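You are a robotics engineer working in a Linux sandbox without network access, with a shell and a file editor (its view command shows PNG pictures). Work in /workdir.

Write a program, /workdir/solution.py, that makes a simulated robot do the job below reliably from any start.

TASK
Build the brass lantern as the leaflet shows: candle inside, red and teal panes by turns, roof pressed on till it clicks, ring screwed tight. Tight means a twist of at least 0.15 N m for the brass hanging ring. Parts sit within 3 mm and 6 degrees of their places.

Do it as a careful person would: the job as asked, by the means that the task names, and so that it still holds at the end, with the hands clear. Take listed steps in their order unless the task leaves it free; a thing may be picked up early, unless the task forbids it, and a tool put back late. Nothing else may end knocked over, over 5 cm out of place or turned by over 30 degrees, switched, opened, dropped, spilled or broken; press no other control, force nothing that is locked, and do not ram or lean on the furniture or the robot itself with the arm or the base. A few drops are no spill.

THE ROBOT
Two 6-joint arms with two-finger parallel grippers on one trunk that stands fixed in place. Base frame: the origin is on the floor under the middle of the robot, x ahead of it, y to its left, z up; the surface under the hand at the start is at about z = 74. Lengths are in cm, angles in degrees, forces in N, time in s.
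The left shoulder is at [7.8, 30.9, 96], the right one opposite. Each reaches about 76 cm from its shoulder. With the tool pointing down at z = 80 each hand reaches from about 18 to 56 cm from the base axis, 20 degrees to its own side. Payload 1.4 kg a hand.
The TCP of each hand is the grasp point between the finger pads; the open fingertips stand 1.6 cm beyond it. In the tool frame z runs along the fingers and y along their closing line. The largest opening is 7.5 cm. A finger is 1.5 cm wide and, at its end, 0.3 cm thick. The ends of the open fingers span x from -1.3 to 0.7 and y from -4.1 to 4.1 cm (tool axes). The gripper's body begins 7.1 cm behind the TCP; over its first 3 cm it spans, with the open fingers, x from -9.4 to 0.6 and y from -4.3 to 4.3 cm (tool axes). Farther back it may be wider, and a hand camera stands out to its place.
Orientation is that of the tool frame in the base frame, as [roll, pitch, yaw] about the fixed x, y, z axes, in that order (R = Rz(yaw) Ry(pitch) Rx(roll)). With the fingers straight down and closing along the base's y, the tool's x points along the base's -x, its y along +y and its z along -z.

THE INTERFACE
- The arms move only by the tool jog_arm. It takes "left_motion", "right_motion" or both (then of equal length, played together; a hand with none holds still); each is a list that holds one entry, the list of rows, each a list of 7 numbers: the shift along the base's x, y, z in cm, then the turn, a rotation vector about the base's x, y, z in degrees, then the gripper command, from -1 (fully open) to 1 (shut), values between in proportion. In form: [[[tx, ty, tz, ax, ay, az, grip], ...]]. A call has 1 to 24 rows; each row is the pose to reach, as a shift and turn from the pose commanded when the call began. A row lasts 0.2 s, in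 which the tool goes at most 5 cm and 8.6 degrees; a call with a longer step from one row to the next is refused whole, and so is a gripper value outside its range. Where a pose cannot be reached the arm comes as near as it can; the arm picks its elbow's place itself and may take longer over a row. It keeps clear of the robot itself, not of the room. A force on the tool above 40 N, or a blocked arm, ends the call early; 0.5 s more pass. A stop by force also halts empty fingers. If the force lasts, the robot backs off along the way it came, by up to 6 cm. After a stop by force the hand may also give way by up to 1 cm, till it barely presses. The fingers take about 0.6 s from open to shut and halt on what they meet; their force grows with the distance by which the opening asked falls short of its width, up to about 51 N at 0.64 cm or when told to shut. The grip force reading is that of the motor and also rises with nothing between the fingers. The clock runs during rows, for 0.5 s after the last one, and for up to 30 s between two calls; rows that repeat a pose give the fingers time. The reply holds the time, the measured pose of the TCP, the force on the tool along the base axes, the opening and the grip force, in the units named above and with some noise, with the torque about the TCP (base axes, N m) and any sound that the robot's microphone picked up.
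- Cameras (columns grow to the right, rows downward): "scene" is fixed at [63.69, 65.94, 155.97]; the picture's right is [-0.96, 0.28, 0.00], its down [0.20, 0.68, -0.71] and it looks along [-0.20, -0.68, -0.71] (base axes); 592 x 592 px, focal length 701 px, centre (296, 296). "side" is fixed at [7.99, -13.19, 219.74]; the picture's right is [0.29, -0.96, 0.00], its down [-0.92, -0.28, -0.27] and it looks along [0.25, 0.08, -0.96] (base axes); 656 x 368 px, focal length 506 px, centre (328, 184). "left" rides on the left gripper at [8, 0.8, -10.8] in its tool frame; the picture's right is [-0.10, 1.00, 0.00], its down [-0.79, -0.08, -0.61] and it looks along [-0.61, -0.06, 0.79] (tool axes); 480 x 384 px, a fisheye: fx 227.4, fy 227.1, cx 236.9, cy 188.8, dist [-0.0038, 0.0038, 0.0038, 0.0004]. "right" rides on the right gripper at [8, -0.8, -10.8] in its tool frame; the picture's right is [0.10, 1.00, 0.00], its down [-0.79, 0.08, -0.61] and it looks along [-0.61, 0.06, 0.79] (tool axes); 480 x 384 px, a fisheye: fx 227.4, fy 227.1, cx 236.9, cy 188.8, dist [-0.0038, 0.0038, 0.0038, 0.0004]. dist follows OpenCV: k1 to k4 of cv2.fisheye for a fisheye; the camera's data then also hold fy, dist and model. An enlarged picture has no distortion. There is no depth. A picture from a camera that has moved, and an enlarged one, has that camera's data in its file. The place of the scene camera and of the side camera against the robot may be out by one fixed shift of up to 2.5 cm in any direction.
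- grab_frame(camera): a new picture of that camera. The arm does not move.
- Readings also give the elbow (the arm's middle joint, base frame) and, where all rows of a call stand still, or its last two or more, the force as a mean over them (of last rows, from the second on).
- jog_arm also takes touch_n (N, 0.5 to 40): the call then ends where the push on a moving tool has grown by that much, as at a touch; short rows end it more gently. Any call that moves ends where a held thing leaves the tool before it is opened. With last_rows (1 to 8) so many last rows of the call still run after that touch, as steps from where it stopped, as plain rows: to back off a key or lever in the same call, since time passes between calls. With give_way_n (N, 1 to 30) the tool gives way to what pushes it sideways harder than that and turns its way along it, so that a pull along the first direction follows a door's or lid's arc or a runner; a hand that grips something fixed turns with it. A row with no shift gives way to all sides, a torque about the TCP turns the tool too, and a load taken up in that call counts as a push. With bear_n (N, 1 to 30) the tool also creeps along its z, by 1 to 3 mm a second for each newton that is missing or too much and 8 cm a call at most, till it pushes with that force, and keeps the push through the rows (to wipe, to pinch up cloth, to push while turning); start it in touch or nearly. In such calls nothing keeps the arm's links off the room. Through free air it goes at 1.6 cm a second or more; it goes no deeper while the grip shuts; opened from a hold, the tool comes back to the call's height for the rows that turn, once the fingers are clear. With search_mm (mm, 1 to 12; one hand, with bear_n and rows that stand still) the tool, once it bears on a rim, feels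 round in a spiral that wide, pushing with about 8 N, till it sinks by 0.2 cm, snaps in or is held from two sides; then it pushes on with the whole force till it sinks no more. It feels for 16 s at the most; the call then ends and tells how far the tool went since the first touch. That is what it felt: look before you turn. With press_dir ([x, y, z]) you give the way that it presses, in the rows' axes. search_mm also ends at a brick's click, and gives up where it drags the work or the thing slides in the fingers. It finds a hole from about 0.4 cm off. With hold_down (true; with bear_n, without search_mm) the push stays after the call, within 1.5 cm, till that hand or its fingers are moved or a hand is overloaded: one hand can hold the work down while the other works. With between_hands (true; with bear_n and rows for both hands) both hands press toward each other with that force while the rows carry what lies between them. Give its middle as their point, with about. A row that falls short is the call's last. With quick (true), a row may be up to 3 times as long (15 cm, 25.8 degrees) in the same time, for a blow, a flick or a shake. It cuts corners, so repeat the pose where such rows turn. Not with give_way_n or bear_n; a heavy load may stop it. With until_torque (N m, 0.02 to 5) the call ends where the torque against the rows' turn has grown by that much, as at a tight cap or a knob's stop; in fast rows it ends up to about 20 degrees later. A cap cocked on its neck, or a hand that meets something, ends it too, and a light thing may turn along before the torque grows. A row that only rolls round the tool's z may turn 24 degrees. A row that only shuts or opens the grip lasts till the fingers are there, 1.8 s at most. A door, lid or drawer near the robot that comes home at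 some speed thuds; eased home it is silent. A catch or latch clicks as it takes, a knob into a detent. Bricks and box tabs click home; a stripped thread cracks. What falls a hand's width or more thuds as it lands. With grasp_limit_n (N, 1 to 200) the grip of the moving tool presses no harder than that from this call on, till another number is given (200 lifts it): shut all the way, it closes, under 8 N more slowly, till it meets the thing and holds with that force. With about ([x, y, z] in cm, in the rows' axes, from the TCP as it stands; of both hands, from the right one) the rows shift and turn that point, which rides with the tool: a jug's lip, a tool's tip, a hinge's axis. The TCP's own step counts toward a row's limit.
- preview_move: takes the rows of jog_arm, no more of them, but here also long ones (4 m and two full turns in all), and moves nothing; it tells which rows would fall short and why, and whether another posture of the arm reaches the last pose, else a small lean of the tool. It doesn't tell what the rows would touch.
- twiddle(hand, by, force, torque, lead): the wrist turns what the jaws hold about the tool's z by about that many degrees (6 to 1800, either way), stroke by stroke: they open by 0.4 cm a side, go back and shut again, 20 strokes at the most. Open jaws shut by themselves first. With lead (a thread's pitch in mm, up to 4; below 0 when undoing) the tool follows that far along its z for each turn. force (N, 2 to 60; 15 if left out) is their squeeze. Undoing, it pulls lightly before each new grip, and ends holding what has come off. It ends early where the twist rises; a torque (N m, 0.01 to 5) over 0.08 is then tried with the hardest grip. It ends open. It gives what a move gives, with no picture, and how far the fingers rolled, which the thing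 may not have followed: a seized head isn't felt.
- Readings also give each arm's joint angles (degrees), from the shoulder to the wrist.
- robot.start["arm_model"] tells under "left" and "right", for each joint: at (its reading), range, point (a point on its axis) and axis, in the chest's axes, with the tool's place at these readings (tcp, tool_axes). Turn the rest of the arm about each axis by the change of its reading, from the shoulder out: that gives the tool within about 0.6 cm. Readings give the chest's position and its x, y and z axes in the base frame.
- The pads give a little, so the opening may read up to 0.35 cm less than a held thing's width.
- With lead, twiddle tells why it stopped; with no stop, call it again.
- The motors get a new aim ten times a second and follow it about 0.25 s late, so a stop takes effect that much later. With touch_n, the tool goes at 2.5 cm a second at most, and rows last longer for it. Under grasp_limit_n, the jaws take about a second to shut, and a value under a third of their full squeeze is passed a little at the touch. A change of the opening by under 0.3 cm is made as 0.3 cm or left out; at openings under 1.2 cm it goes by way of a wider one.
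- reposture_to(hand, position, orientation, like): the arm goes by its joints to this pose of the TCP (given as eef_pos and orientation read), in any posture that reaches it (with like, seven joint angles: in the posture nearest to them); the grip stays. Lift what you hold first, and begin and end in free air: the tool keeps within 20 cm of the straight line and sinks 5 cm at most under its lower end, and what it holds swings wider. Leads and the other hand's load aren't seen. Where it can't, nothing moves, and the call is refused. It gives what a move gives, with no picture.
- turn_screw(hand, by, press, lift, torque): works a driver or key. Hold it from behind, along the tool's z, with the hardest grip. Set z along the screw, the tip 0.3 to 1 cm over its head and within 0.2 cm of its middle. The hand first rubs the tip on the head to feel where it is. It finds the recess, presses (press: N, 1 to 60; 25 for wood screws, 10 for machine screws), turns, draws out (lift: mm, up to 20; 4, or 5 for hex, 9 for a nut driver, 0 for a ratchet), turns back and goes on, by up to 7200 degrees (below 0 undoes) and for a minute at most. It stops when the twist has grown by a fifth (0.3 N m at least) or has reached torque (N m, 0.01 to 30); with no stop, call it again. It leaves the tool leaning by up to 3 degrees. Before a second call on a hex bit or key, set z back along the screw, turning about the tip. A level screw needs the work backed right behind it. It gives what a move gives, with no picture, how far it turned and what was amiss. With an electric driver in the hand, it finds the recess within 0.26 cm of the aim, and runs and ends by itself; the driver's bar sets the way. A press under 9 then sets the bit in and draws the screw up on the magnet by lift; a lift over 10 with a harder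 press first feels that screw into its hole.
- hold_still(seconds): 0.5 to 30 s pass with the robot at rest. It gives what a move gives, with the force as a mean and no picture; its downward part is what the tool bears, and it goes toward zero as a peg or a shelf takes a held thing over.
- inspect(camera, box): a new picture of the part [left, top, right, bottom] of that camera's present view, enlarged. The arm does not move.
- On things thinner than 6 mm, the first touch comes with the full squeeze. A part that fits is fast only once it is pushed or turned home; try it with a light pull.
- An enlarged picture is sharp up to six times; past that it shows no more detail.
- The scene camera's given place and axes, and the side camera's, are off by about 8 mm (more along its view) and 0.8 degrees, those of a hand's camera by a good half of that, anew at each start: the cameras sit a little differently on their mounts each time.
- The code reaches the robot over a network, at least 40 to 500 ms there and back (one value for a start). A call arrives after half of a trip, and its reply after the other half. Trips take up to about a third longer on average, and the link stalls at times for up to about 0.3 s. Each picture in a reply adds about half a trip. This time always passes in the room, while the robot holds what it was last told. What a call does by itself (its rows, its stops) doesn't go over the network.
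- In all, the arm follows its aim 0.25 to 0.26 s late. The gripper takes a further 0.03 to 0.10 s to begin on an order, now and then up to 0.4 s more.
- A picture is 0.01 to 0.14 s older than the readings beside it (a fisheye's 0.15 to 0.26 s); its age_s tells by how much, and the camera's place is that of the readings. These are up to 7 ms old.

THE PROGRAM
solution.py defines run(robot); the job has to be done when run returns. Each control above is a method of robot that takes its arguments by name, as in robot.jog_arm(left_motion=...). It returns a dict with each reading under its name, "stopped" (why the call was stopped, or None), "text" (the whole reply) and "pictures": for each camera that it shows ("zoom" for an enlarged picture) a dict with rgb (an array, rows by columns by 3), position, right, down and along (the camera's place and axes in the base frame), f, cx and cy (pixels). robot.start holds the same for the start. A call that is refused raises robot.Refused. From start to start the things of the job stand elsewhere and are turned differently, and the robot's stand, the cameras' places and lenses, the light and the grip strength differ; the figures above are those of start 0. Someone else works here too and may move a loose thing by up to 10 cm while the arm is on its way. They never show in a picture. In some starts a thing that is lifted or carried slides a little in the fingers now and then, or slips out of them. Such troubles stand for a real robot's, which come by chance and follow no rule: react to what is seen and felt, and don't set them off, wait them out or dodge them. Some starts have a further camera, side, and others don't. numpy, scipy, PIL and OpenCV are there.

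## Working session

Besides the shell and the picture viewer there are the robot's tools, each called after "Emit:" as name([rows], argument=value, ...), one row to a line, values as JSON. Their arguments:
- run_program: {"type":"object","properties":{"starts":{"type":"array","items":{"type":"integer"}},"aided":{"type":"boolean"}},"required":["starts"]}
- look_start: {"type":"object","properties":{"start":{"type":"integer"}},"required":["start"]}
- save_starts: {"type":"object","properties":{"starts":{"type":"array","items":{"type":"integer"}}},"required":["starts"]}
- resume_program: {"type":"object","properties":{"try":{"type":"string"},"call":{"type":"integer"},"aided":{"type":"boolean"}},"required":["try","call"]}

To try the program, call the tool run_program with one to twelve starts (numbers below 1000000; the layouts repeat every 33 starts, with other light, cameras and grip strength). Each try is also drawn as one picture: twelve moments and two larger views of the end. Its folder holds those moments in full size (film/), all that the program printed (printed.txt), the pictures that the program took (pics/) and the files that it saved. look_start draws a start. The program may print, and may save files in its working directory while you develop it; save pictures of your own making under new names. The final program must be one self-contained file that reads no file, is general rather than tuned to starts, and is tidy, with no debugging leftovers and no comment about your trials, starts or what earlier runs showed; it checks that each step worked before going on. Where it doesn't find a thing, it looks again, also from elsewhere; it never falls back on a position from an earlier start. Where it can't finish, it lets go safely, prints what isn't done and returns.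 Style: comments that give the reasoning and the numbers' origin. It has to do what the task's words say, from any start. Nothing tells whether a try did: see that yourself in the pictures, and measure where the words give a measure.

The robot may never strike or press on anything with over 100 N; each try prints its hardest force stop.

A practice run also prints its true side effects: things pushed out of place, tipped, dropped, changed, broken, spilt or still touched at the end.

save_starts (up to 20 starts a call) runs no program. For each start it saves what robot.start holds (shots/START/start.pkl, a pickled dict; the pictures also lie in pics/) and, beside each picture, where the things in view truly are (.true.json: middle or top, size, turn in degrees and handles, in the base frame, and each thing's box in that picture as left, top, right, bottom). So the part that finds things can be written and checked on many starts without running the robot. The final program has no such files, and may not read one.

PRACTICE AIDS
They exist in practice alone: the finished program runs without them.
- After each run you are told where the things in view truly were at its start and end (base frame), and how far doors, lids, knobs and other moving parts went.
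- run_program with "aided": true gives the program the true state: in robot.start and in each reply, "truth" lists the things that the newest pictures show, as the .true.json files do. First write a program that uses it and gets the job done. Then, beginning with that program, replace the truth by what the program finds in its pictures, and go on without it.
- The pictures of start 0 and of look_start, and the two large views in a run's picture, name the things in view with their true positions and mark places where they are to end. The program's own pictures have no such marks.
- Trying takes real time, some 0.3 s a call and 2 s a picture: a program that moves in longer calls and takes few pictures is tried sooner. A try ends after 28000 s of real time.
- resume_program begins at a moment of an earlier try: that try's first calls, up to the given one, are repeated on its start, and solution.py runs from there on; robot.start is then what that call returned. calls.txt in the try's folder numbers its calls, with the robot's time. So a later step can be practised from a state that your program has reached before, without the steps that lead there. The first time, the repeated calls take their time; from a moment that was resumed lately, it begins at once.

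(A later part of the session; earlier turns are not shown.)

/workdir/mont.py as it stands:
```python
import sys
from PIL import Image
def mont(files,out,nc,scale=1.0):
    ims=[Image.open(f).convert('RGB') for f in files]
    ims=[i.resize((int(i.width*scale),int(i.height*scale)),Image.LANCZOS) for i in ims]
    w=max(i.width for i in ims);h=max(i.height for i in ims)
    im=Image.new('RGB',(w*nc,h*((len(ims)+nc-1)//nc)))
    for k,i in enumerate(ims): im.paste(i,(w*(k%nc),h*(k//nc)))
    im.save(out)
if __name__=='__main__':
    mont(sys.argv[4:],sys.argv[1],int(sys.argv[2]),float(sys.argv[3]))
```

Emit:
run_program(starts=[6,7,10,1,9,12,18,13,33,35,41,37], aided=true)

```text
start 6: the program ran to its end; ended at 697 s after 488 calls; force stops 0; side effects: none; picture: runs/018_start6/film.png
truly, at the start (base frame, cm): brass lantern frame middle [46.3, 9.0, 79.6], turned -1.0 degrees; short battery candle middle [40.4, -5.4, 78.3], turned -50.0 degrees; red glass pane middle [42.0, 44.7, 79.4], turned -126.0 degrees; teal glass pane middle [50.0, 38.7, 79.4], turned -126.0 degrees; red glass pane middle [37.2, 38.2, 79.4], turned -126.0 degrees; teal glass pane middle [45.3, 32.3, 79.4], turned -126.0 degrees; red glass pane middle [32.5, 31.8, 79.4], turned -126.0 degrees; teal glass pane middle [40.6, 25.8, 79.4], turned -126.0 degrees; red glass bead middle [32.7, -14.3, 75.2], turned 148.0 degrees; brass lantern roof middle [53.5, -11.7, 79.3], turned -1.0 degrees; brass hanging ring middle [47.7, -38.2, 76.6], turned -18.0 degrees; pane rack middle [41.3, 35.2, 75.1], turned -126.0 degrees
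truly, at the end (base frame, cm): brass lantern frame middle [46.3, 9.1, 79.6], turned -1.0 degrees; short battery candle middle [46.3, 9.1, 80.1], turned -51.0 degrees; red glass pane middle [46.1, 3.3, 80.4], turned 179.0 degrees; teal glass pane middle [51.3, 6.1, 80.4], turned -121.0 degrees; red glass pane middle [41.3, 12.0, 80.4], turned -121.0 degrees; teal glass pane middle [41.2, 6.3, 80.4], turned -62.0 degrees; red glass pane middle [51.3, 11.9, 80.4], turned -61.0 degrees; teal glass pane middle [46.4, 14.9, 80.4], turned 179.0 degrees; red glass bead middle [46.3, 9.1, 93.3], turned 151.0 degrees; brass lantern roof middle [46.3, 9.1, 89.9], turned 59.0 degrees; brass hanging ring middle [46.3, 9.1, 97.1], turned 39.0 degrees; pane rack middle [41.2, 35.3, 75.1], turned -126.0 degrees
Trying again: the roof isn't where it was
The lantern is built.

start 7: the program ran to its end; ended at 823 s after 461 calls; force stops 0; side effects: none; picture: runs/018_start7/film.png
truly, at the start (base frame, cm): brass lantern frame middle [52.4, 5.2, 79.6], turned -40.0 degrees; short battery candle middle [31.7, -7.9, 78.3], turned -115.0 degrees; red glass pane middle [41.5, 38.8, 79.4], turned -92.0 degrees; teal glass pane middle [51.5, 38.5, 79.4], turned -92.0 degrees; red glass pane middle [41.2, 30.8, 79.4], turned -92.0 degrees; teal glass pane middle [51.2, 30.5, 79.4], turned -92.0 degrees; red glass pane middle [41.0, 22.9, 79.4], turned -92.0 degrees; teal glass pane middle [50.9, 22.5, 79.4], turned -92.0 degrees; red glass bead middle [38.5, -16.1, 75.2], turned -169.0 degrees; brass lantern roof middle [56.4, -15.7, 79.3], turned 89.0 degrees; brass hanging ring middle [39.2, -27.9, 76.6], turned 107.0 degrees; pane rack middle [46.2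, 30.7, 75.1], turned -92.0 degrees
truly, at the end (base frame, cm): brass lantern frame middle [46.7, 4.2, 79.6], turned -71.0 degrees; short battery candle middle [46.8, 4.2, 80.1], turned -143.0 degrees; red glass pane middle [45.6, -1.5, 80.4], turned 170.0 degrees; teal glass pane middle [51.2, 0.4, 80.4], turned -131.0 degrees; red glass pane middle [42.3, 7.9, 80.4], turned -131.0 degrees; teal glass pane middle [41.2, 2.3, 80.4], turned -71.0 degrees; red glass pane middle [52.2, 6.1, 80.4], turned -71.0 degrees; teal glass pane middle [47.9, 9.8, 80.4], turned 169.0 degrees; red glass bead middle [46.7, 4.2, 93.3], turned -146.0 degrees; brass lantern roof middle [46.7, 4.2, 89.9], turned 109.0 degrees; brass hanging ring middle [46.7, 4.2, 97.1], turned 118.0 degrees; pane rack middle [46.2, 30.7, 75.1], turned -92.0 degrees
The lantern is built.

start 10: the program ran to its end; ended at 889 s after 531 calls; force stops 0; side effects: none; picture: runs/018_start10/film.png
truly, at the start (base frame, cm): brass lantern frame middle [38.6, -7.0, 79.6], turned -52.0 degrees; short battery candle middle [35.7, -25.5, 78.3], turned -128.0 degrees; red glass pane middle [51.6, 29.5, 79.4], turned -116.0 degrees; teal glass pane middle [60.6, 25.1, 79.4], turned -116.0 degrees; red glass pane middle [48.1, 22.3, 79.4], turned -116.0 degrees; teal glass pane middle [57.1, 17.9, 79.4], turned -116.0 degrees; red glass pane middle [44.6, 15.1, 79.4], turned -116.0 degrees; teal glass pane middle [53.6, 10.7, 79.4], turned -116.0 degrees; red glass bead middle [42.1, -53.3, 75.2], turned 28.0 degrees; brass lantern roof middle [55.4, -37.5, 79.3], turned -72.0 degrees; brass hanging ring middle [35.2, -38.5, 76.6], turned -115.0 degrees; green china spoon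 middle [48.9, 73.2, 80.3], turned -90.0 degrees; fox lid middle [28.0, 77.0, 75.8], turned -84.0 degrees; bunny lid middle [39.0, 77.0, 76.2], turned -102.0 degrees; pane rack middle [52.6, 20.1, 75.1], turned -116.0 degrees; orange china spoon middle [48.9, 78.4, 80.3], turned -90.0 degrees
truly, at the end (base frame, cm): brass lantern frame middle [38.7, -4.7, 79.6], turned -88.0 degrees; short battery candle middle [38.8, -4.7, 80.1], turned -137.0 degrees; red glass pane middle [36.0, -9.9, 80.4], turned 151.0 degrees; teal glass pane middle [41.8, -9.7, 80.4], turned -148.0 degrees; red glass pane middle [35.7, 0.2, 80.4], turned -148.0 degrees; teal glass pane middle [32.9, -4.8, 80.4], turned -88.0 degrees; red glass pane middle [44.5, -4.5, 80.4], turned -89.0 degrees; teal glass pane middle [41.4, 0.5, 80.4], turned 152.0 degrees; red glass bead middle [38.7, -4.8, 93.3], turned 94.0 degrees; brass lantern roof middle [38.7, -4.7, 89.9], turned -28.0 degrees; brass hanging ring middle [38.7, -4.7, 97.1], turned -72.0 degrees; pane rack middle [52.6, 20.1, 75.1], turned -116.0 degrees
Trying again: stopped in row 8 (right hand): the held thing left the tool; the commanded pose is now the measured one
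Trying again: stopped in row 9 (right hand): the held thing left the tool; the commanded pose is now the measured one
The lantern is built.

start 1: the program ran to its end; ended at 685 s after 461 calls; force stops 0; side effects: none; picture: runs/018_start1/film.png
truly, at the start (base frame, cm): brass lantern frame middle [57.8, 2.2, 79.6], turned 155.0 degrees; short battery candle middle [32.0, -11.8, 78.3], turned 126.0 degrees; red glass pane middle [41.8, 43.2, 79.4], turned -121.0 degrees; teal glass pane middle [50.4, 38.0, 79.4], turned -121.0 degrees; red glass pane middle [37.7, 36.3, 79.4], turned -121.0 degrees; teal glass pane middle [46.3, 31.2, 79.4], turned -121.0 degrees; red glass pane middle [33.6, 29.5, 79.4], turned -121.0 degrees; teal glass pane middle [42.2, 24.3, 79.4], turned -121.0 degrees; red glass bead middle [42.9, -23.4, 75.2], turned 32.0 degrees; brass lantern roof middle [61.5, -21.4, 79.3], turned -180.0 degrees; brass hanging ring middle [32.2, -28.2, 76.6], turned -166.0 degrees; pane rack middle [42.0, 33.7, 75.1], turned -121.0 degrees
truly, at the end (base frame, cm): brass lantern frame middle [47.7, 2.5, 79.6], turned 168.0 degrees; short battery candle middle [47.7, 2.4, 80.1], turned 114.0 degrees; red glass pane middle [51.9, -1.4, 80.4], turned -132.0 degrees; teal glass pane middle [53.2, 4.3, 80.4], turned -72.0 degrees; red glass pane middle [42.1, 0.8, 80.4], turned -72.0 degrees; teal glass pane middle [46.4, -3.2, 80.4], turned 168.0 degrees; red glass pane middle [48.9, 8.1, 80.4], turned 168.0 degrees; teal glass pane middle [43.4, 6.4, 80.4], turned -132.0 degrees; red glass bead middle [47.6, 2.5, 93.3], turned 67.0 degrees; brass lantern roof middle [47.7, 2.5, 89.9], turned -132.0 degrees; brass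 hanging ring middle [47.7, 2.5, 97.1], turned -64.0 degrees; pane rack middle [42.0, 33.8, 75.1], turned -121.0 degrees
The lantern is built.

start 9: the program ran to its end; ended at 729 s after 500 calls; force stops 0; side effects: none; picture: runs/018_start9/film.png
truly, at the start (base frame, cm): brass lantern frame middle [41.2, -3.1, 79.6], turned 13.0 degrees; short battery candle middle [47.9, -34.9, 78.3], turned 93.0 degrees; red glass pane middle [35.8, 33.7, 79.4], turned -108.0 degrees; teal glass pane middle [45.3, 30.5, 79.4], turned -108.0 degrees; red glass pane middle [33.3, 26.1, 79.4], turned -108.0 degrees; teal glass pane middle [42.8, 22.9, 79.4], turned -108.0 degrees; red glass pane middle [30.8, 18.5, 79.4], turned -108.0 degrees; teal glass pane middle [40.3, 15.3, 79.4], turned -108.0 degrees; red glass bead middle [35.1, -24.1, 75.2], turned -117.0 degrees; brass lantern roof middle [62.3, -24.7, 79.3], turned 25.0 degrees; brass hanging ring middle [40.6, -38.1, 76.6], turned 160.0 degrees; pane rack middle [38.0, 24.5, 75.1], turned -108.0 degrees; lantern leaflet middle [73.5, 8.6, 87.3], turned -85.0 degrees
truly, at the end (base frame, cm): brass lantern frame middle [40.9, -1.1, 79.6], turned -25.0 degrees; short battery candle middle [40.9, -1.2, 80.1], turned 106.0 degrees; red glass pane middle [44.3, -5.8, 80.4], turned -145.0 degrees; teal glass pane middle [46.7, -0.6, 80.4], turned -85.0 degrees; red glass pane middle [35.1, -1.6, 80.4], turned -85.0 degrees; teal glass pane middle [38.5, -6.4, 80.4], turned 155.0 degrees; red glass pane middle [43.3, 4.1, 80.4], turned 155.0 degrees; teal glass pane middle [37.6, 3.6, 80.4], turned -145.0 degrees; red glass bead middle [40.9, -1.2, 93.3], turned -107.0 degrees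; brass lantern roof middle [40.9, -1.1, 89.9], turned 35.0 degrees; brass hanging ring middle [40.9, -1.1, 97.1], turned -169.0 degrees; pane rack middle [38.0, 24.5, 75.1], turned -108.0 degrees
Trying again: the frame isn't where it was
The lantern is built.

start 12: the program ran to its end; ended at 654 s after 461 calls; force stops 0; side effects: none; picture: runs/018_start12/film.png
truly, at the start (base frame, cm): brass lantern frame middle [47.3, -4.3, 79.6], turned -112.0 degrees; short battery candle middle [34.6, -21.6, 78.3], turned 123.0 degrees; red glass pane middle [32.0, 31.7, 79.4], turned -91.0 degrees; teal glass pane middle [42.0, 31.4, 79.4], turned -91.0 degrees; red glass pane middle [31.8, 23.7, 79.4], turned -91.0 degrees; teal glass pane middle [41.8, 23.4, 79.4], turned -91.0 degrees; red glass pane middle [31.6, 15.7, 79.4], turned -91.0 degrees; teal glass pane middle [41.6, 15.4, 79.4], turned -91.0 degrees; red glass bead middle [31.9, -30.8, 75.2], turned -142.0 degrees; brass lantern roof middle [52.0, -26.4, 79.3], turned 15.0 degrees; brass hanging ring middle [28.3, -37.8, 76.6], turned -97.0 degrees; pane rack middle [36.8, 23.5, 75.1], turned -91.0 degrees; fox lid middle [28.0, 82.0, 75.8], turned -84.0 degrees; green china spoon middle [48.9, 78.2, 80.3], turned -90.0 degrees; bunny lid middle [39.0, 82.0, 76.2], turned -102.0 degrees; lantern leaflet middle [71.1, 6.0, 87.3], turned -91.0 degrees
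truly, at the end (base frame, cm): brass lantern frame middle [37.1, -1.6, 79.6], turned -135.0 degrees; short battery candle middle [37.1, -1.5, 80.1], turned 117.0 degrees; red glass pane middle [41.1, -5.7, 80.4], turned -135.0 degrees; teal glass pane middle [42.6, 0.0, 80.4], turned -74.0 degrees; red glass pane middle [31.5, -3.1, 80.4], turned -74.0 degrees; teal glass pane middle [35.6, -7.2, 80.4], turned 165.0 degrees; red glass pane middle [38.6, 4.0, 80.4], turned 165.0 degrees; teal glass pane middle [33.0, 2.6, 80.4], turned -135.0 degrees; red glass bead middle [37.0, -1.6, 93.3], turned -128.0 degrees; brass lantern roof middle [37.1, -1.6, 89.9], turned 45.0 degrees; brass hanging ring middle [37.1, -1.6, 97.1], turned 45.0 degrees; pane rack middle [36.7, 23.5, 75.1], turned -91.0 degrees
The lantern is built.

start 18: the program ran to its end; ended at 728 s after 477 calls; force stops 0; side effects: none; picture: runs/018_start18/film.png
truly, at the start (base frame, cm): brass lantern frame middle [55.3, -4.6, 79.6], turned -11.0 degrees; short battery candle middle [53.9, -21.7, 78.3], turned 49.0 degrees; red glass pane middle [41.6, 30.5, 79.4], turned -90.0 degrees; teal glass pane middle [51.6, 30.4, 79.4], turned -90.0 degrees; red glass pane middle [41.6, 22.5, 79.4], turned -90.0 degrees; teal glass pane middle [51.6, 22.4, 79.4], turned -90.0 degrees; red glass pane middle [41.6, 14.5, 79.4], turned -90.0 degrees; teal glass pane middle [51.6, 14.4, 79.4], turned -90.0 degrees; red glass bead middle [51.8, -30.2, 75.2], turned 17.0 degrees; brass lantern roof middle [70.6, -34.9, 79.3], turned -112.0 degrees; brass hanging ring middle [49.4, -37.1, 76.6], turned -61.0 degrees; pane rack middle [46.6, 22.4, 75.1], turned -90.0 degrees
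truly, at the end (base frame, cm): brass lantern frame middle [44.6, -3.7, 79.6], turned -20.0 degrees; short battery candle middle [44.6, -3.7, 80.1], turned 43.0 degrees; red glass pane middle [48.4, -8.0, 80.4], turned -139.0 degrees; teal glass pane middle [50.3, -2.6, 80.4], turned -79.0 degrees; red glass pane middle [38.9, -4.8, 80.4], turned -79.0 degrees; teal glass pane middle [42.8, -9.2, 80.4], turned 161.0 degrees; red glass pane middle [46.6, 1.8, 80.4], turned 161.0 degrees; teal glass pane middle [40.9, 0.8, 80.4], turned -140.0 degrees; red glass bead middle [44.7, -3.7, 93.3], turned -4.0 degrees; brass lantern roof middle [44.6, -3.7, 89.9], turned -80.0 degrees; brass hanging ring middle [44.6, -3.7, 97.1], turned -79.0 degrees; pane rack middle [46.5, 22.5, 75.1], turned -90.0 degrees
The lantern is built.

start 13: the program ran to its end; ended at 717 s after 471 calls; force stops 0; side effects: none; picture: runs/018_start13/film.png
truly, at the start (base frame, cm): brass lantern frame middle [49.3, 8.7, 79.6], turned -165.0 degrees; short battery candle middle [37.3, -9.0, 78.3], turned 131.0 degrees; red glass pane middle [30.2, 41.5, 79.4], turned -89.0 degrees; teal glass pane middle [40.2, 41.6, 79.4], turned -89.0 degrees; red glass pane middle [30.3, 33.5, 79.4], turned -89.0 degrees; teal glass pane middle [40.3, 33.6, 79.4], turned -89.0 degrees; red glass pane middle [30.4, 25.5, 79.4], turned -89.0 degrees; teal glass pane middle [40.4, 25.6, 79.4], turned -89.0 degrees; red glass bead middle [31.3, -20.3, 75.2], turned 47.0 degrees; brass lantern roof middle [49.2, -18.7, 79.3], turned 88.0 degrees; brass hanging ring middle [34.6, -27.4, 76.6], turned 34.0 degrees; pane rack middle [35.3, 33.5, 75.1], turned -89.0 degrees
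truly, at the end (base frame, cm): brass lantern frame middle [35.9, 9.8, 79.6], turned 174.0 degrees; short battery candle middle [35.9, 9.8, 80.1], turned 126.0 degrees; red glass pane middle [40.6, 6.5, 80.4], turned -126.0 degrees; teal glass pane middle [41.1, 12.2, 80.4], turned -65.0 degrees; red glass pane middle [30.6, 7.3, 80.4], turned -65.0 degrees; teal glass pane middle [35.2, 4.0, 80.4], turned 174.0 degrees; red glass pane middle [36.5, 15.6, 80.4], turned 174.0 degrees; teal glass pane middle [31.2, 13.1, 80.4], turned -126.0 degrees; red glass bead middle [35.9, 9.8, 93.3], turned 150.0 degrees; brass lantern roof middle [35.9, 9.8, 89.9], turned 115.0 degrees; brass hanging ring middle [35.9, 9.8, 97.1], turned 53.0 degrees; pane rack middle [35.3, 33.5, 75.1], turned -89.0 degrees
The lantern is built.

start 33: the program ran to its end; ended at 941 s after 603 calls; force stops 0; side effects: none; picture: runs/018_start33/film.png
truly, at the start (base frame, cm): brass lantern frame middle [63.0, -15.7, 79.6], turned 83.0 degrees; short battery candle middle [36.1, -29.3, 78.3], turned -64.0 degrees; red glass pane middle [50.0, 25.4, 79.4], turned -112.0 degrees; teal glass pane middle [59.3, 21.7, 79.4], turned -112.0 degrees; red glass pane middle [47.1, 18.0, 79.4], turned -112.0 degrees; teal glass pane middle [56.4, 14.3, 79.4], turned -112.0 degrees; red glass pane middle [44.1, 10.5, 79.4], turned -112.0 degrees; teal glass pane middle [53.4, 6.8, 79.4], turned -112.0 degrees; red glass bead middle [33.9, -15.2, 75.2], turned 62.0 degrees; brass lantern roof middle [57.3, -41.8, 79.3], turned -31.0 degrees; brass hanging ring middle [41.8, -42.5, 76.6], turned 103.0 degrees; fox lid middle [38.0, 77.0, 75.8], turned -84.0 degrees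; pane rack middle [51.7, 16.1, 75.1], turned -112.0 degrees
truly, at the end (base frame, cm): brass lantern frame middle [44.1, -7.9, 79.6], turned 35.0 degrees; short battery candle middle [44.2, -8.0, 80.1], turned -119.0 degrees; red glass pane middle [41.6, -13.1, 80.4], turned 155.0 degrees; teal glass pane middle [47.5, -12.6, 80.4], turned -146.0 degrees; red glass pane middle [40.8, -3.1, 80.4], turned -145.0 degrees; teal glass pane middle [38.3, -8.4, 80.4], turned -86.0 degrees; red glass pane middle [49.9, -7.4, 80.4], turned 95.0 degrees; teal glass pane middle [46.6, -2.6, 80.4], turned 155.0 degrees; red glass bead middle [44.2, -7.9, 93.3], turned 50.0 degrees; brass lantern roof middle [44.1, -7.9, 89.9], turned 35.0 degrees; brass hanging ring middle [44.1, -7.9, 97.1], turned 96.0 degrees; pane rack middle [51.7, 16.1, 75.1], turned -112.0 degrees
Trying again: the bead caught on its way in
The lantern is built.

start 35: the program ran to its end; ended at 747 s after 466 calls; force stops 0; side effects: none; picture: runs/018_start35/film.png
truly, at the start (base frame, cm): brass lantern frame middle [55.9, -2.7, 79.6], turned 117.0 degrees; short battery candle middle [47.4, -17.2, 78.3], turned 179.0 degrees; red glass pane middle [43.8, 37.2, 79.4], turned -99.0 degrees; teal glass pane middle [53.7, 35.7, 79.4], turned -99.0 degrees; red glass pane middle [42.6, 29.3, 79.4], turned -99.0 degrees; teal glass pane middle [52.5, 27.8, 79.4], turned -99.0 degrees; red glass pane middle [41.4, 21.4, 79.4], turned -99.0 degrees; teal glass pane middle [51.3, 19.9, 79.4], turned -99.0 degrees; red glass bead middle [43.7, -28.2, 75.2], turned 33.0 degrees; brass lantern roof middle [71.3, -33.6, 79.3], turned 105.0 degrees; brass hanging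 ring middle [51.5, -27.3, 76.6], turned -140.0 degrees; pane rack middle [47.5, 28.5, 75.1], turned -99.0 degrees
truly, at the end (base frame, cm): brass lantern frame middle [47.2, 3.3, 79.6], turned 115.0 degrees; short battery candle middle [47.2, 3.3, 80.1], turned -173.0 degrees; red glass pane middle [46.7, -2.5, 80.4], turned 175.0 degrees; teal glass pane middle [51.9, 0.1, 80.4], turned -125.0 degrees; red glass pane middle [42.4, 6.7, 80.4], turned -124.0 degrees; teal glass pane middle [41.9, 0.8, 80.4], turned -65.0 degrees; red glass pane middle [52.4, 5.9, 80.4], turned -65.0 degrees; teal glass pane middle [47.6, 9.1, 80.4], turned 175.0 degrees; red glass bead middle [47.2, 3.2, 93.3], turned 76.0 degrees; brass lantern roof middle [47.2, 3.3, 89.9], turned 175.0 degrees; brass hanging ring middle [47.2, 3.3, 97.1], turned -145.0 degrees; pane rack middle [47.5, 28.5, 75.1], turned -99.0 degrees
The lantern is built.

start 41: the program ran to its end; ended at 1792 s after 1012 calls; force stops 0; side effects: none; picture: runs/018_start41/film.png
truly, at the start (base frame, cm): brass lantern frame middle [44.2, 5.0, 79.6], turned 110.0 degrees; short battery candle middle [30.9, -11.1, 78.3], turned 29.0 degrees; red glass pane middle [43.8, 44.4, 79.4], turned -115.0 degrees; teal glass pane middle [52.9, 40.2, 79.4], turned -115.0 degrees; red glass pane middle [40.5, 37.1, 79.4], turned -115.0 degrees; teal glass pane middle [49.6, 32.9, 79.4], turned -115.0 degrees; red glass pane middle [37.2, 29.9, 79.4], turned -115.0 degrees; teal glass pane middle [46.2, 25.7, 79.4], turned -115.0 degrees; red glass bead middle [32.9, -20.4, 75.2], turned -17.0 degrees; brass lantern roof middle [49.1, -23.8, 79.3], turned 133.0 degrees; brass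 hanging ring middle [46.3, -41.5, 76.6], turned 27.0 degrees; pane rack middle [45.0, 35.0, 75.1], turned -115.0 degrees; lantern leaflet middle [70.3, 15.1, 87.3], turned -88.0 degrees
truly, at the end (base frame, cm): brass lantern frame middle [43.9, 5.0, 79.6], turned 106.0 degrees; red glass pane middle [42.4, -0.6, 80.4], turned 166.0 degrees; teal glass pane middle [48.0, 0.9, 80.4], turned -134.0 degrees; red glass pane middle [39.8, 9.1, 80.4], turned -135.0 degrees; teal glass pane middle [38.3, 3.4, 80.4], turned -74.0 degrees; red glass pane middle [49.4, 6.6, 80.4], turned -74.0 degrees; teal glass pane middle [45.4, 10.6, 80.4], turned 166.0 degrees; red glass bead middle [43.9, 5.0, 93.3], turned 15.0 degrees; brass lantern roof middle [43.9, 5.0, 89.9], turned 166.0 degrees; brass hanging ring middle [43.9, 5.0, 97.1], turned 32.0 degrees; pane rack middle [45.0, 35.0, 75.1], turned -115.0 degrees
Trying again: the red pane isn't where it was
Trying again: the red pane isn't where it was
Trying again: the red pane isn't where it was
Trying again: the red pane lies where it can't be gripped
Trying again: the red pane lies where it can't be gripped
Trying again: the red pane lies where it can't be gripped
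Trying again: the red pane isn't where it was
Trying again: the red pane isn't where it was
Trying again: the red pane isn't where it was
Trying again: the red pane isn't where it was
Trying again: the red pane isn't where it was
Trying again: the red pane isn't where it was
Trying again: the teal pane isn't where it was
Trying again: the teal pane isn't where it was
Trying again: the teal pane isn't where it was
Trying again: the teal pane isn't where it was
Trying again: the teal pane isn't where it was
Trying again: the teal pane isn't where it was
Trying again: the teal pane isn't where it was
Trying again: the teal pane isn't where it was
Trying again: the teal pane isn't where it was
Trying again: the bead isn't where it was
The lantern is built.

start 37: the program ran to its end; ended at 730 s after 492 calls; force stops 0; side effects: none; picture: runs/018_start37/film.png
truly, at the start (base frame, cm): brass lantern frame middle [51.0, 9.9, 79.6], turned -96.0 degrees; short battery candle middle [36.9, -12.1, 78.3], turned -33.0 degrees; red glass pane middle [38.5, 40.7, 79.4], turned -72.0 degrees; teal glass pane middle [48.0, 43.8, 79.4], turned -72.0 degrees; red glass pane middle [41.0, 33.1, 79.4], turned -72.0 degrees; teal glass pane middle [50.5, 36.2, 79.4], turned -72.0 degrees; red glass pane middle [43.5, 25.5, 79.4], turned -72.0 degrees; teal glass pane middle [53.0, 28.6, 79.4], turned -72.0 degrees; red glass bead middle [29.2, -6.3, 75.2], turned -93.0 degrees; brass lantern roof middle [52.4, -24.8, 79.3], turned -10.0 degrees; brass hanging ring middle [31.8, -27.0, 76.6], turned 125.0 degrees; pane rack middle [45.7, 34.6, 75.1], turned -72.0 degrees
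truly, at the end (base frame, cm): brass lantern frame middle [44.2, 4.6, 79.6], turned -123.0 degrees; short battery candle middle [44.3, 4.6, 80.1], turned -36.0 degrees; red glass pane middle [43.8, -1.2, 80.4], turned 177.0 degrees; teal glass pane middle [49.0, 1.4, 80.4], turned -123.0 degrees; red glass pane middle [39.3, 7.8, 80.4], turned -123.0 degrees; teal glass pane middle [39.0, 2.0, 80.4], turned -62.0 degrees; red glass pane middle [49.4, 7.2, 80.4], turned -63.0 degrees; teal glass pane middle [44.5, 10.4, 80.4], turned 177.0 degrees; red glass bead middle [44.2, 4.6, 93.3], turned -99.0 degrees; brass lantern roof middle [44.2, 4.6, 89.9], turned 57.0 degrees; brass hanging ring middle [44.2, 4.6, 97.1], turned -147.0 degrees; pane rack middle [45.7, 34.6, 75.1], turned -72.0 degrees
The lantern is built.
```

```bash
cd /workdir; grep -B1 "TROUBLE the .* isn't where" runs/018_start41/log.txt | grep locate | cut -c1-120; python3 mont.py /tmp/m.jpg 4 0.5 $(grep -B1 "TROUBLE the .* isn't where" runs/018_start41/log.txt | grep locate | awk 'NR%3==1{gsub(/\[/,"",$1); printf "runs/018_start41/fit/%04d.jpg ",$1}') runs/018_start41/pics/000_left.png
```

```text
[115 171s]    locate left red pane 0.34 0.79 [-0.09 -0.01  0.01  0.15  0.05  0.39]
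[132 200s]    locate left red pane 0.36 0.76 [-0.35  0.24 -0.56  0.59  2.71  0.49]
[149 228s]    locate left red pane 0.36 0.76 [-0.37  0.13 -0.62  0.66  2.45  0.66]
[260 398s]    locate left red pane 0.35 0.79 [-0.15  0.24 -0.08  0.39  0.8   1.98]
[278 428s]    locate left red pane 0.34 0.77 [-0.26  0.31 -0.35  0.62  2.02 -0.1 ]
[295 456s]    locate left red pane 0.34 0.79 [-0.17  0.29  0.06  0.26  0.15  1.08]
[367 580s]    locate left red pane 0.36 0.78 [-0.11  0.39 -0.11  0.56  1.04 -0.08]
[385 611s]    locate left red pane 0.36 0.79 [-0.12  0.36 -0.02  0.41  0.52 -0.17]
[402 641s]    locate left red pane 0.35 0.79 [-0.14  0.38 -0.05  0.56  1.01  1.01]
[474 769s]    locate left teal pane 0.37 0.75 [-0.34 -0.06 -0.79  0.6   2.59  2.98]
[491 798s]    locate left teal pane 0.35 0.77 [-0.06  0.87 -0.53  0.17  0.7   1.08]
[508 826s]    locate left teal pane 0.36 0.75 [-0.19  0.81 -0.84 -0.09  2.12  3.48]
[583 957s]    locate left teal pane 0.35 0.81 [-0.08  0.05  0.35  0.19  0.25  0.62]
[601 988s]    locate left teal pane 0.34 0.76 [-0.12  1.04 -0.71  0.05  1.67  0.76]
[618 1017s]    locate left teal pane 0.34 0.78 [-0.13  0.07 -0.22  0.33  1.16 -0.46]
[696 1152s]    locate left teal pane 0.32 0.77 [-0.16  0.12 -0.45  0.49  1.91 -0.11]
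[713 1182s]    locate left teal pane 0.33 0.79 [ 0.01  0.12 -0.02  0.27  0.32  0.21]
[730 1211s]    locate left teal pane 0.34 0.79 [ 0.02  0.14 -0.06  0.23  0.18  0.82]
[855 1438s]    locate right bead 0.04 1.0 [ 0.24 -0.23 -0.05 -0.08  0.12 -0.  ]
```

View /tmp/m.jpg

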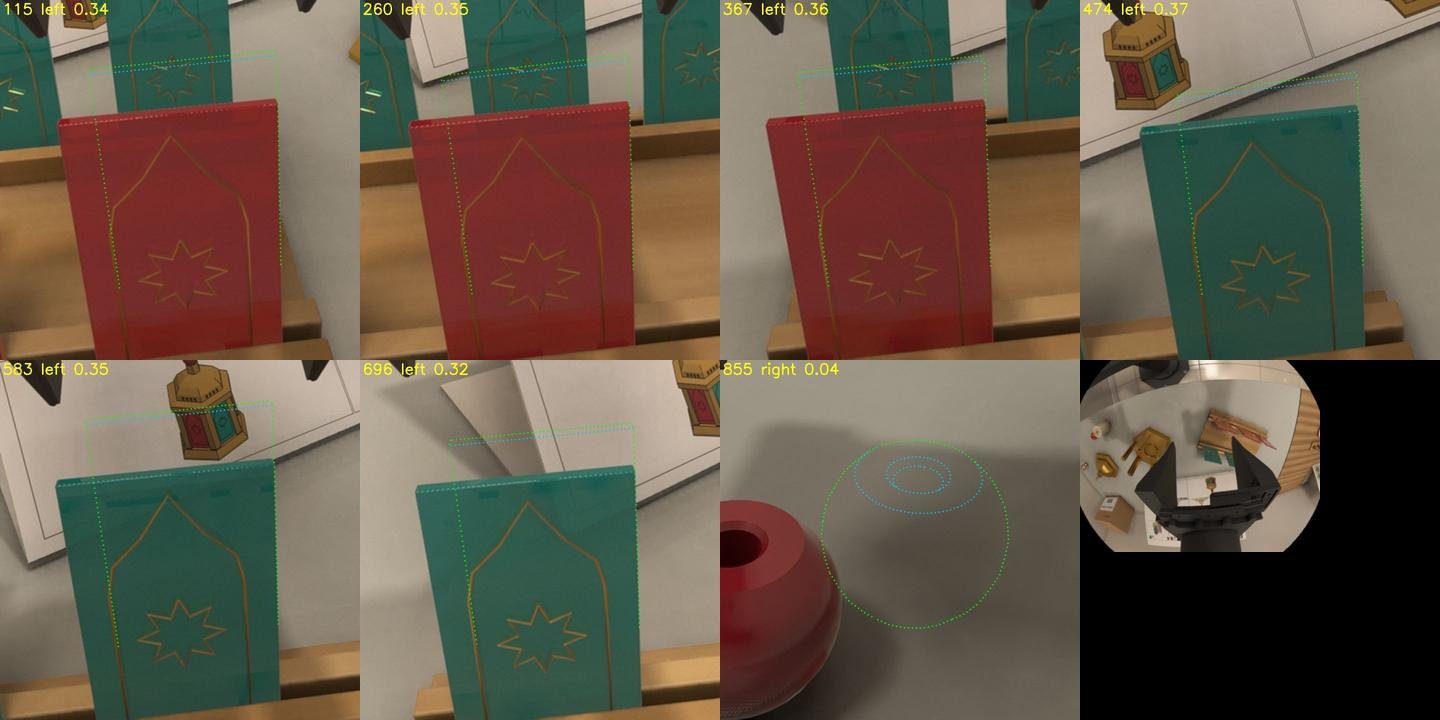

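```bash
cd /workdir && grep -E "seen|FALSE" runs/018_start41/log.txt | head -32 | cut -c1-130; grep -hE "seen .* (rack|bead|ring|roof|candle)" runs/018_start*/log.txt | awk '{print $4}' | sort | uniq -c
```

```text
[9 7s]   seen side frame q 0.89 miss 0.13 [43.55  3.69 -9.81] [-0.65 -1.31  0.19]
[10 7s]   FALSE sight scene frame
[11 7s]   seen right frame q 0.89 miss 0.05 [44.14  4.7  -9.46] [-0.06 -0.3   0.54]
[12 7s]   seen left frame q 0.87 miss 0.15 [43.65  5.39 -9.38] [-0.55  0.39  0.62]
[13 7s]   seen side frame q 0.84 miss 0.16 [43.65  5.39 -9.37] [-0.55  0.39  0.63]
[14 7s]   seen left roof q 0.89 miss 0.62 [ 48.57 -23.32  13.46] [-0.53  0.48  0.46]
[15 7s]   seen scene rack q 0.85 miss 0.17 [ 46.15  33.71 -23.96] [ 1.15 -1.29  1.04]
[16 7s]   seen side candle q 0.66 miss 5.06 [ 30.43 -10.66   5.34] [-0.47  0.44  0.  ]
[18 20s]   seen left None q 0.86 miss 0.55  
[22 26s]   seen left frame q 0.86 miss 2.88 [43.51  5.11 -9.54] [-0.69  0.11  0.46]
[25 31s]   seen left frame q 0.85 miss 1.11 [43.54  5.1  -9.49] [-0.66  0.1   0.51]
[28 36s]   seen left frame q 0.81 miss 2.88 [43.55  5.06 -9.41] [-0.65  0.06  0.59]
[31 41s]   seen left frame q 0.83 miss 2.24 [43.55  5.05 -9.39] [-0.65  0.05  0.61]
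[34 46s]   seen left frame q 0.87 miss 2.3 [43.55  5.06 -9.39] [-0.65  0.06  0.61]
[38 53s]   seen right None q 0.87 miss 0.41  
[42 60s]   seen right frame q 0.83 miss 2.31 [43.42  5.01 -9.5 ] [-0.78  0.01  0.5 ]
[45 65s]   seen right frame q 0.84 miss 1.17 [43.44  5.03 -9.5 ] [-0.76  0.03  0.5 ]
[48 70s]   seen right frame q 0.77 miss 2.49 [43.43  5.03 -9.52] [-0.77  0.03  0.48]
[51 75s]   seen right frame q 0.84 miss 1.62 [43.43  5.03 -9.53] [-0.77  0.03  0.47]
[54 80s]   seen right frame q 0.87 miss 1.57 [43.41  5.02 -9.54] [-0.79  0.02  0.46]
[61 86s]   seen scene bead q 0.81 miss 2.18 [ 34.74 -22.03   0.43] [ 1.84 -1.63  0.  ]
[62 86s]   FALSE sight side ring
[63 86s]   FALSE sight right ring
[64 86s]   FALSE sight left ring
[65 86s]   FALSE sight left ring
[66 86s]   FALSE sight side ring
[67 86s]   FALSE sight right ring
[68 86s]   FALSE sight side ring
[69 86s]   FALSE sight scene ring
[74 86s]   FALSE sight side ring
[75 86s]   FALSE sight right ring
[76 86s]   FALSE sight left ring
      2 left
     64 right
     89 scene
     10 side
```

```bash
cd /workdir && grep -E "seen|FALSE" runs/018_start41/log.txt | sed -n 33,48p | cut -c1-130; grep -c FALSE runs/018_start*/log.txt | cut -d/ -f2,3 | tr '\n' ' '; grep -h FALSE runs/018_start*/log.txt | awk '{print $5,$6}' | sort | uniq -c | tr '\n' ';'; python3 mont.py /tmp/m.jpg 4 0.5 runs/018_start41/fit/00{10,16,62,63,64,69}.jpg runs/018_start41/pics/000_scene.png  $(ls runs/018_start41/pics/*_right.png | sed -n 3p)
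```

```text
[77 86s]   FALSE sight left ring
[78 86s]   FALSE sight side ring
[79 86s]   FALSE sight scene ring
[80 86s]   FALSE sight scene ring
[81 86s]   seen right ring q 0.88 miss 2.19 [ 45.43 -41.74  26.97] [-0.87 -0.24 -0.03]
[107 156s]   seen left frame q 0.85 miss 1.91 [43.3   5.   -9.62] [-0.9   0.    0.38]
[120 182s]   FALSE sight scene frame
[121 182s]   seen right frame q 0.84 miss 2.61 [43.44  4.88 -9.69] [-0.76 -0.12  0.31]
[122 182s]   FALSE sight scene roof
[123 182s]   seen right roof q 0.84 miss 2.59 [ 48.13 -23.95  13.12] [-0.97 -0.15  0.12]
[124 182s]   seen scene rack q 0.83 miss 0.11 [ 46.13  33.69 -23.96] [ 1.13 -1.31  1.04]
[125 182s]   seen scene bead q 0.82 miss 1.81 [ 34.71 -22.09   0.24] [ 1.81 -1.69 -0.  ]
[126 182s]   FALSE sight scene ring
[127 182s]   seen right ring q 0.89 miss 2.0 [ 45.41 -41.69  26.97] [-0.89 -0.19 -0.03]
[137 210s]   FALSE sight scene frame
[138 210s]   seen right frame q 0.85 miss 2.1 [43.44  4.91 -9.66] [-0.76 -0.09  0.34]
018_start1/log.txt:4 018_start10/log.txt:6 018_start12/log.txt:6 018_start13/log.txt:5 018_start18/log.txt:6 018_start33/log.txt:7 018_start35/log.txt:4 018_start37/log.txt:5 018_start41/log.txt:85 018_start6/log.txt:9 018_start7/log.txt:4 018_start9/log.txt:15       1 left bead;     10 left frame;     15 left ring;      1 left roof;      1 right bead;      4 right frame;     13 right ring;      1 right roof;      2 scene bead;     25 scene frame;      1 scene rack;     35 scene ring;     22 scene roof;      1 side bead;      4 side frame;     19 side ring;      1 side roof;
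```

View /tmp/m.jpg

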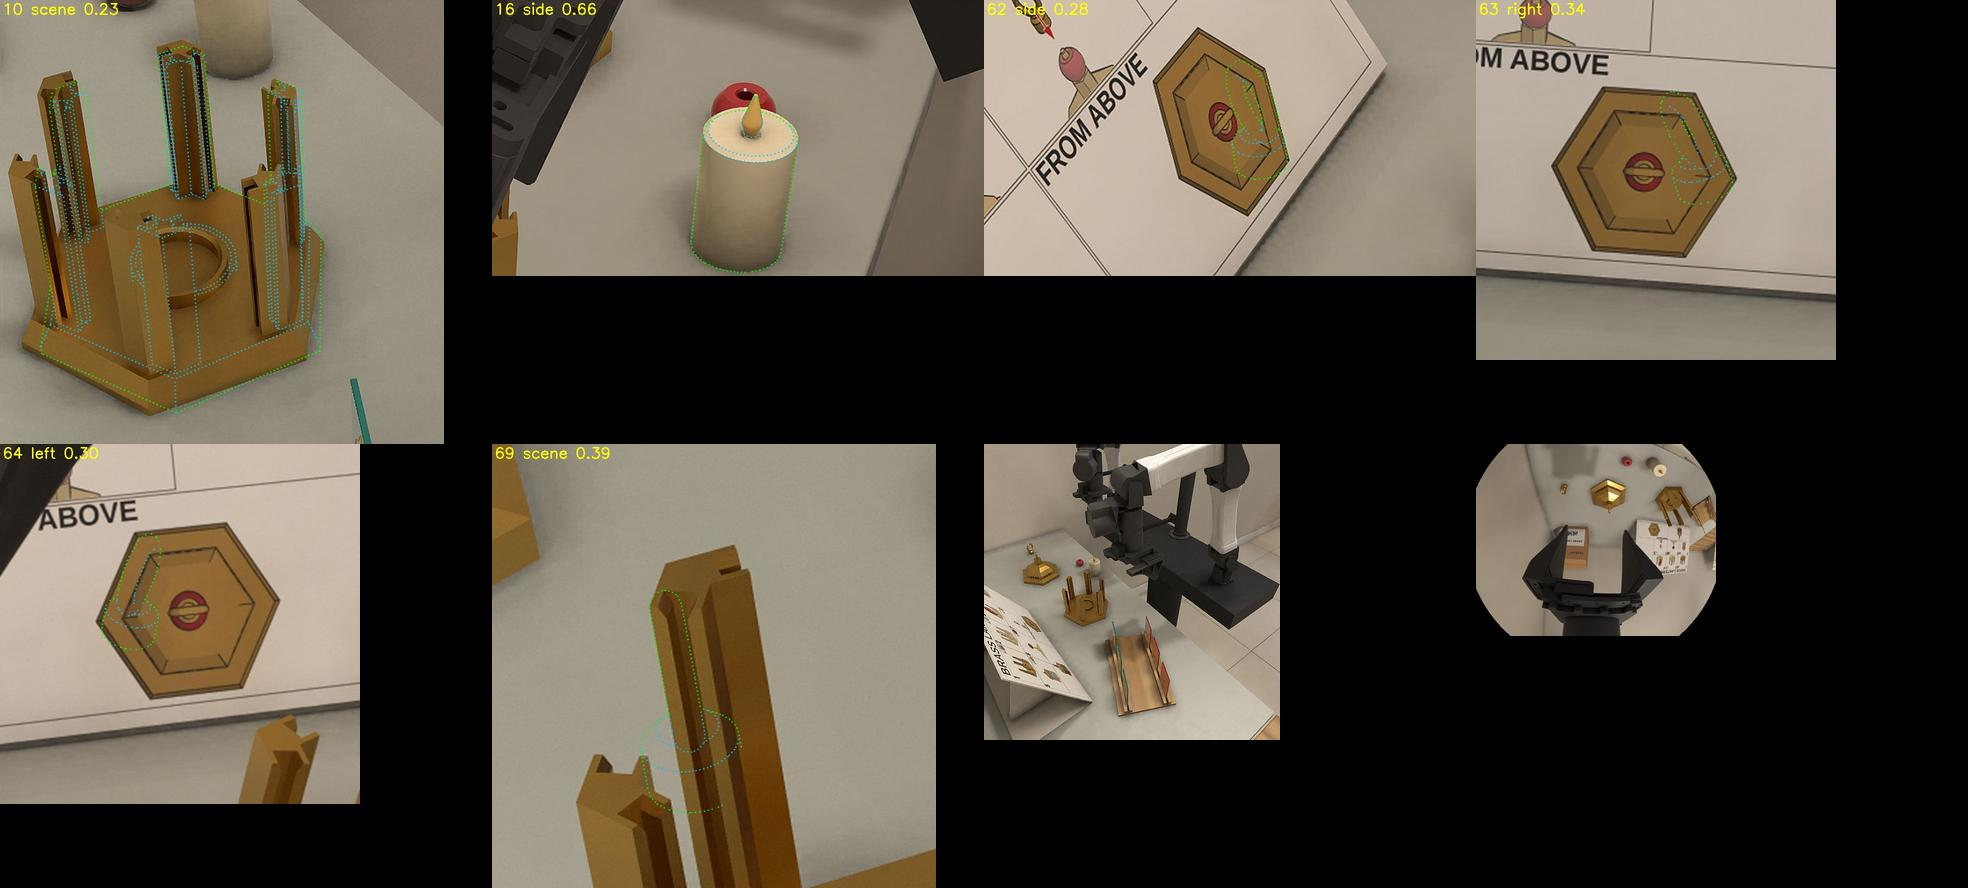

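```bash
cd /workdir && grep -B14 -A14 "bead caught" runs/018_start33/log.txt | grep -v seen | cut -c1-150; grep -E "left the tool|TRUTH|SOUGHT|rescue|set_down" runs/018_start10/log.txt | cut -c1-130
```

```text
[444 639s] grip right 40.0 5.7
[450 649s]    locate right bead 0.76 1.0 [ 0.01  0.21  0.04  0.2   0.27 -0.  ]
[452 654s] shut 3.21 [ 0.08  0.01 -0.13 -0.15 -0.33  0.04]
[454 656s]    locate right bead 0.67 0.89 [-0.   -0.01  0.03 -0.13 -0.31  0.01]
[457 661s]    locate right bead 0.69 0.88 [ 0.06  0.01 -0.01 -0.08 -0.12  0.01]
[458 661s]    locate left bead 0.78 0.58 [-0.01 -0.11 -0.16  0.07 -0.23  0.01]
[458 661s]    locate left frame 0.86 0.06 [ 0.03  0.03 -0.12  0.07 -0.01 -0.03]
[458 661s]   gauge left [-0.03 -0.09 -0.05  0.03 -0.17  0.04] [0.05 0.14 0.08]
[459 661s]    locate right bead 0.79 0.87 [ 0.04  0.   -0.01 -0.02 -0.03  0.  ]
[459 661s]    locate right frame 0.81 0.1 [-0.06  0.11  0.03  0.3   0.08  0.1 ]
[459 661s]   gauge right [ 0.06 -0.01 -0.04 -0.28  0.13 -0.1 ] [0.05 0.03 0.03]
[464 668s]  hover [-0.05  0.06 -0.11 -0.06  0.1   0.07] room 11.97 lag [ 0.04 -0.28 -0.6   0.05  0.1   0.1 ]
[465 670s]  lower 1.9 [ 0.13 -0.04  2.83 -0.07 -0.6  -0.13] [-2.8 -2.8  2. ]
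[466 671s]  lower 1.9 [ 0.15 -0.02  2.81 -0.07 -0.7  -0.03] [-1.6 -0.8  6.2]
[467 672s] TROUBLE the bead caught on its way in
[467 672s] ===== bead
[475 686s]   FALSE sight scene rack
[482 697s]    locate right bead 0.7 0.88 [-0.02 -0.01  0.   -0.14  0.39 -0.19]
[483 697s]    locate left bead 0.78 0.55 [-0.02 -0.15 -0.15 -0.01 -0.21 -0.  ]
[483 697s]    locate left frame 0.87 0.07 [ 0.03  0.01 -0.12  0.06  0.01 -0.14]
[483 697s]   gauge left [-0.03 -0.12 -0.03 -0.06 -0.17  0.13] [0.05 0.15 0.09]
[484 697s]    locate right bead 0.81 0.87 [ 0.03 -0.   -0.01 -0.01  0.03  0.  ]
[484 697s]    locate right frame 0.82 0.11 [-0.07  0.14  0.02  0.32  0.07  0.14]
[484 697s]   gauge right [ 0.05 -0.04 -0.02 -0.29  0.21 -0.15] [0.05 0.03 0.03]
[488 703s]  hover [-0.09  0.01 -0.01 -0.02  0.23 -0.03] room 12.13 lag [ 0.02 -0.38 -0.2  -0.56 -0.16 -0.02]
[489 706s]  lower 1.9 [ 0.16  0.01  2.52  0.04 -0.67  0.03] [-0.2  0.3  0.5]
[97 132s] !! jog_arm ['stopped in row 8 (right hand): the held thing left the tool; the commanded pose is now the measured one']
[97 132s] TROUBLE stopped in row 8 (right hand): the held thing left the tool; the commanded pose is now the measured one
[117 152s]  TRUTH [36.3, -27.4, 78.3] 0 -132.0
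[117 152s]  SOUGHT [ 36.2  -27.51  78.49] 0.61 [0.01 0.   1.  ] [-0.79  0.61  0.01]
[117 152s] rescue right 0.13 True 0.0 32.0 [  5.01   3.   149.77  -7.32  90.07  -2.07]
[340 515s] !! jog_arm ['stopped in row 9 (right hand): the held thing left the tool; the commanded pose is now the measured one']
[340 515s] TROUBLE stopped in row 9 (right hand): the held thing left the tool; the commanded pose is now the measured one
[359 536s]  TRUTH [56.3, -35.3, 79.3] 0 -67.0
[359 536s]  SOUGHT [ 56.3  -35.51  79.38] 0.23 [0. 0. 1.] [-0.92 -0.39  0.  ]
[359 536s] rescue right 0.17 True 0.0 28.0 [-5.55 40.1  89.85 18.57 92.29  1.29]
```

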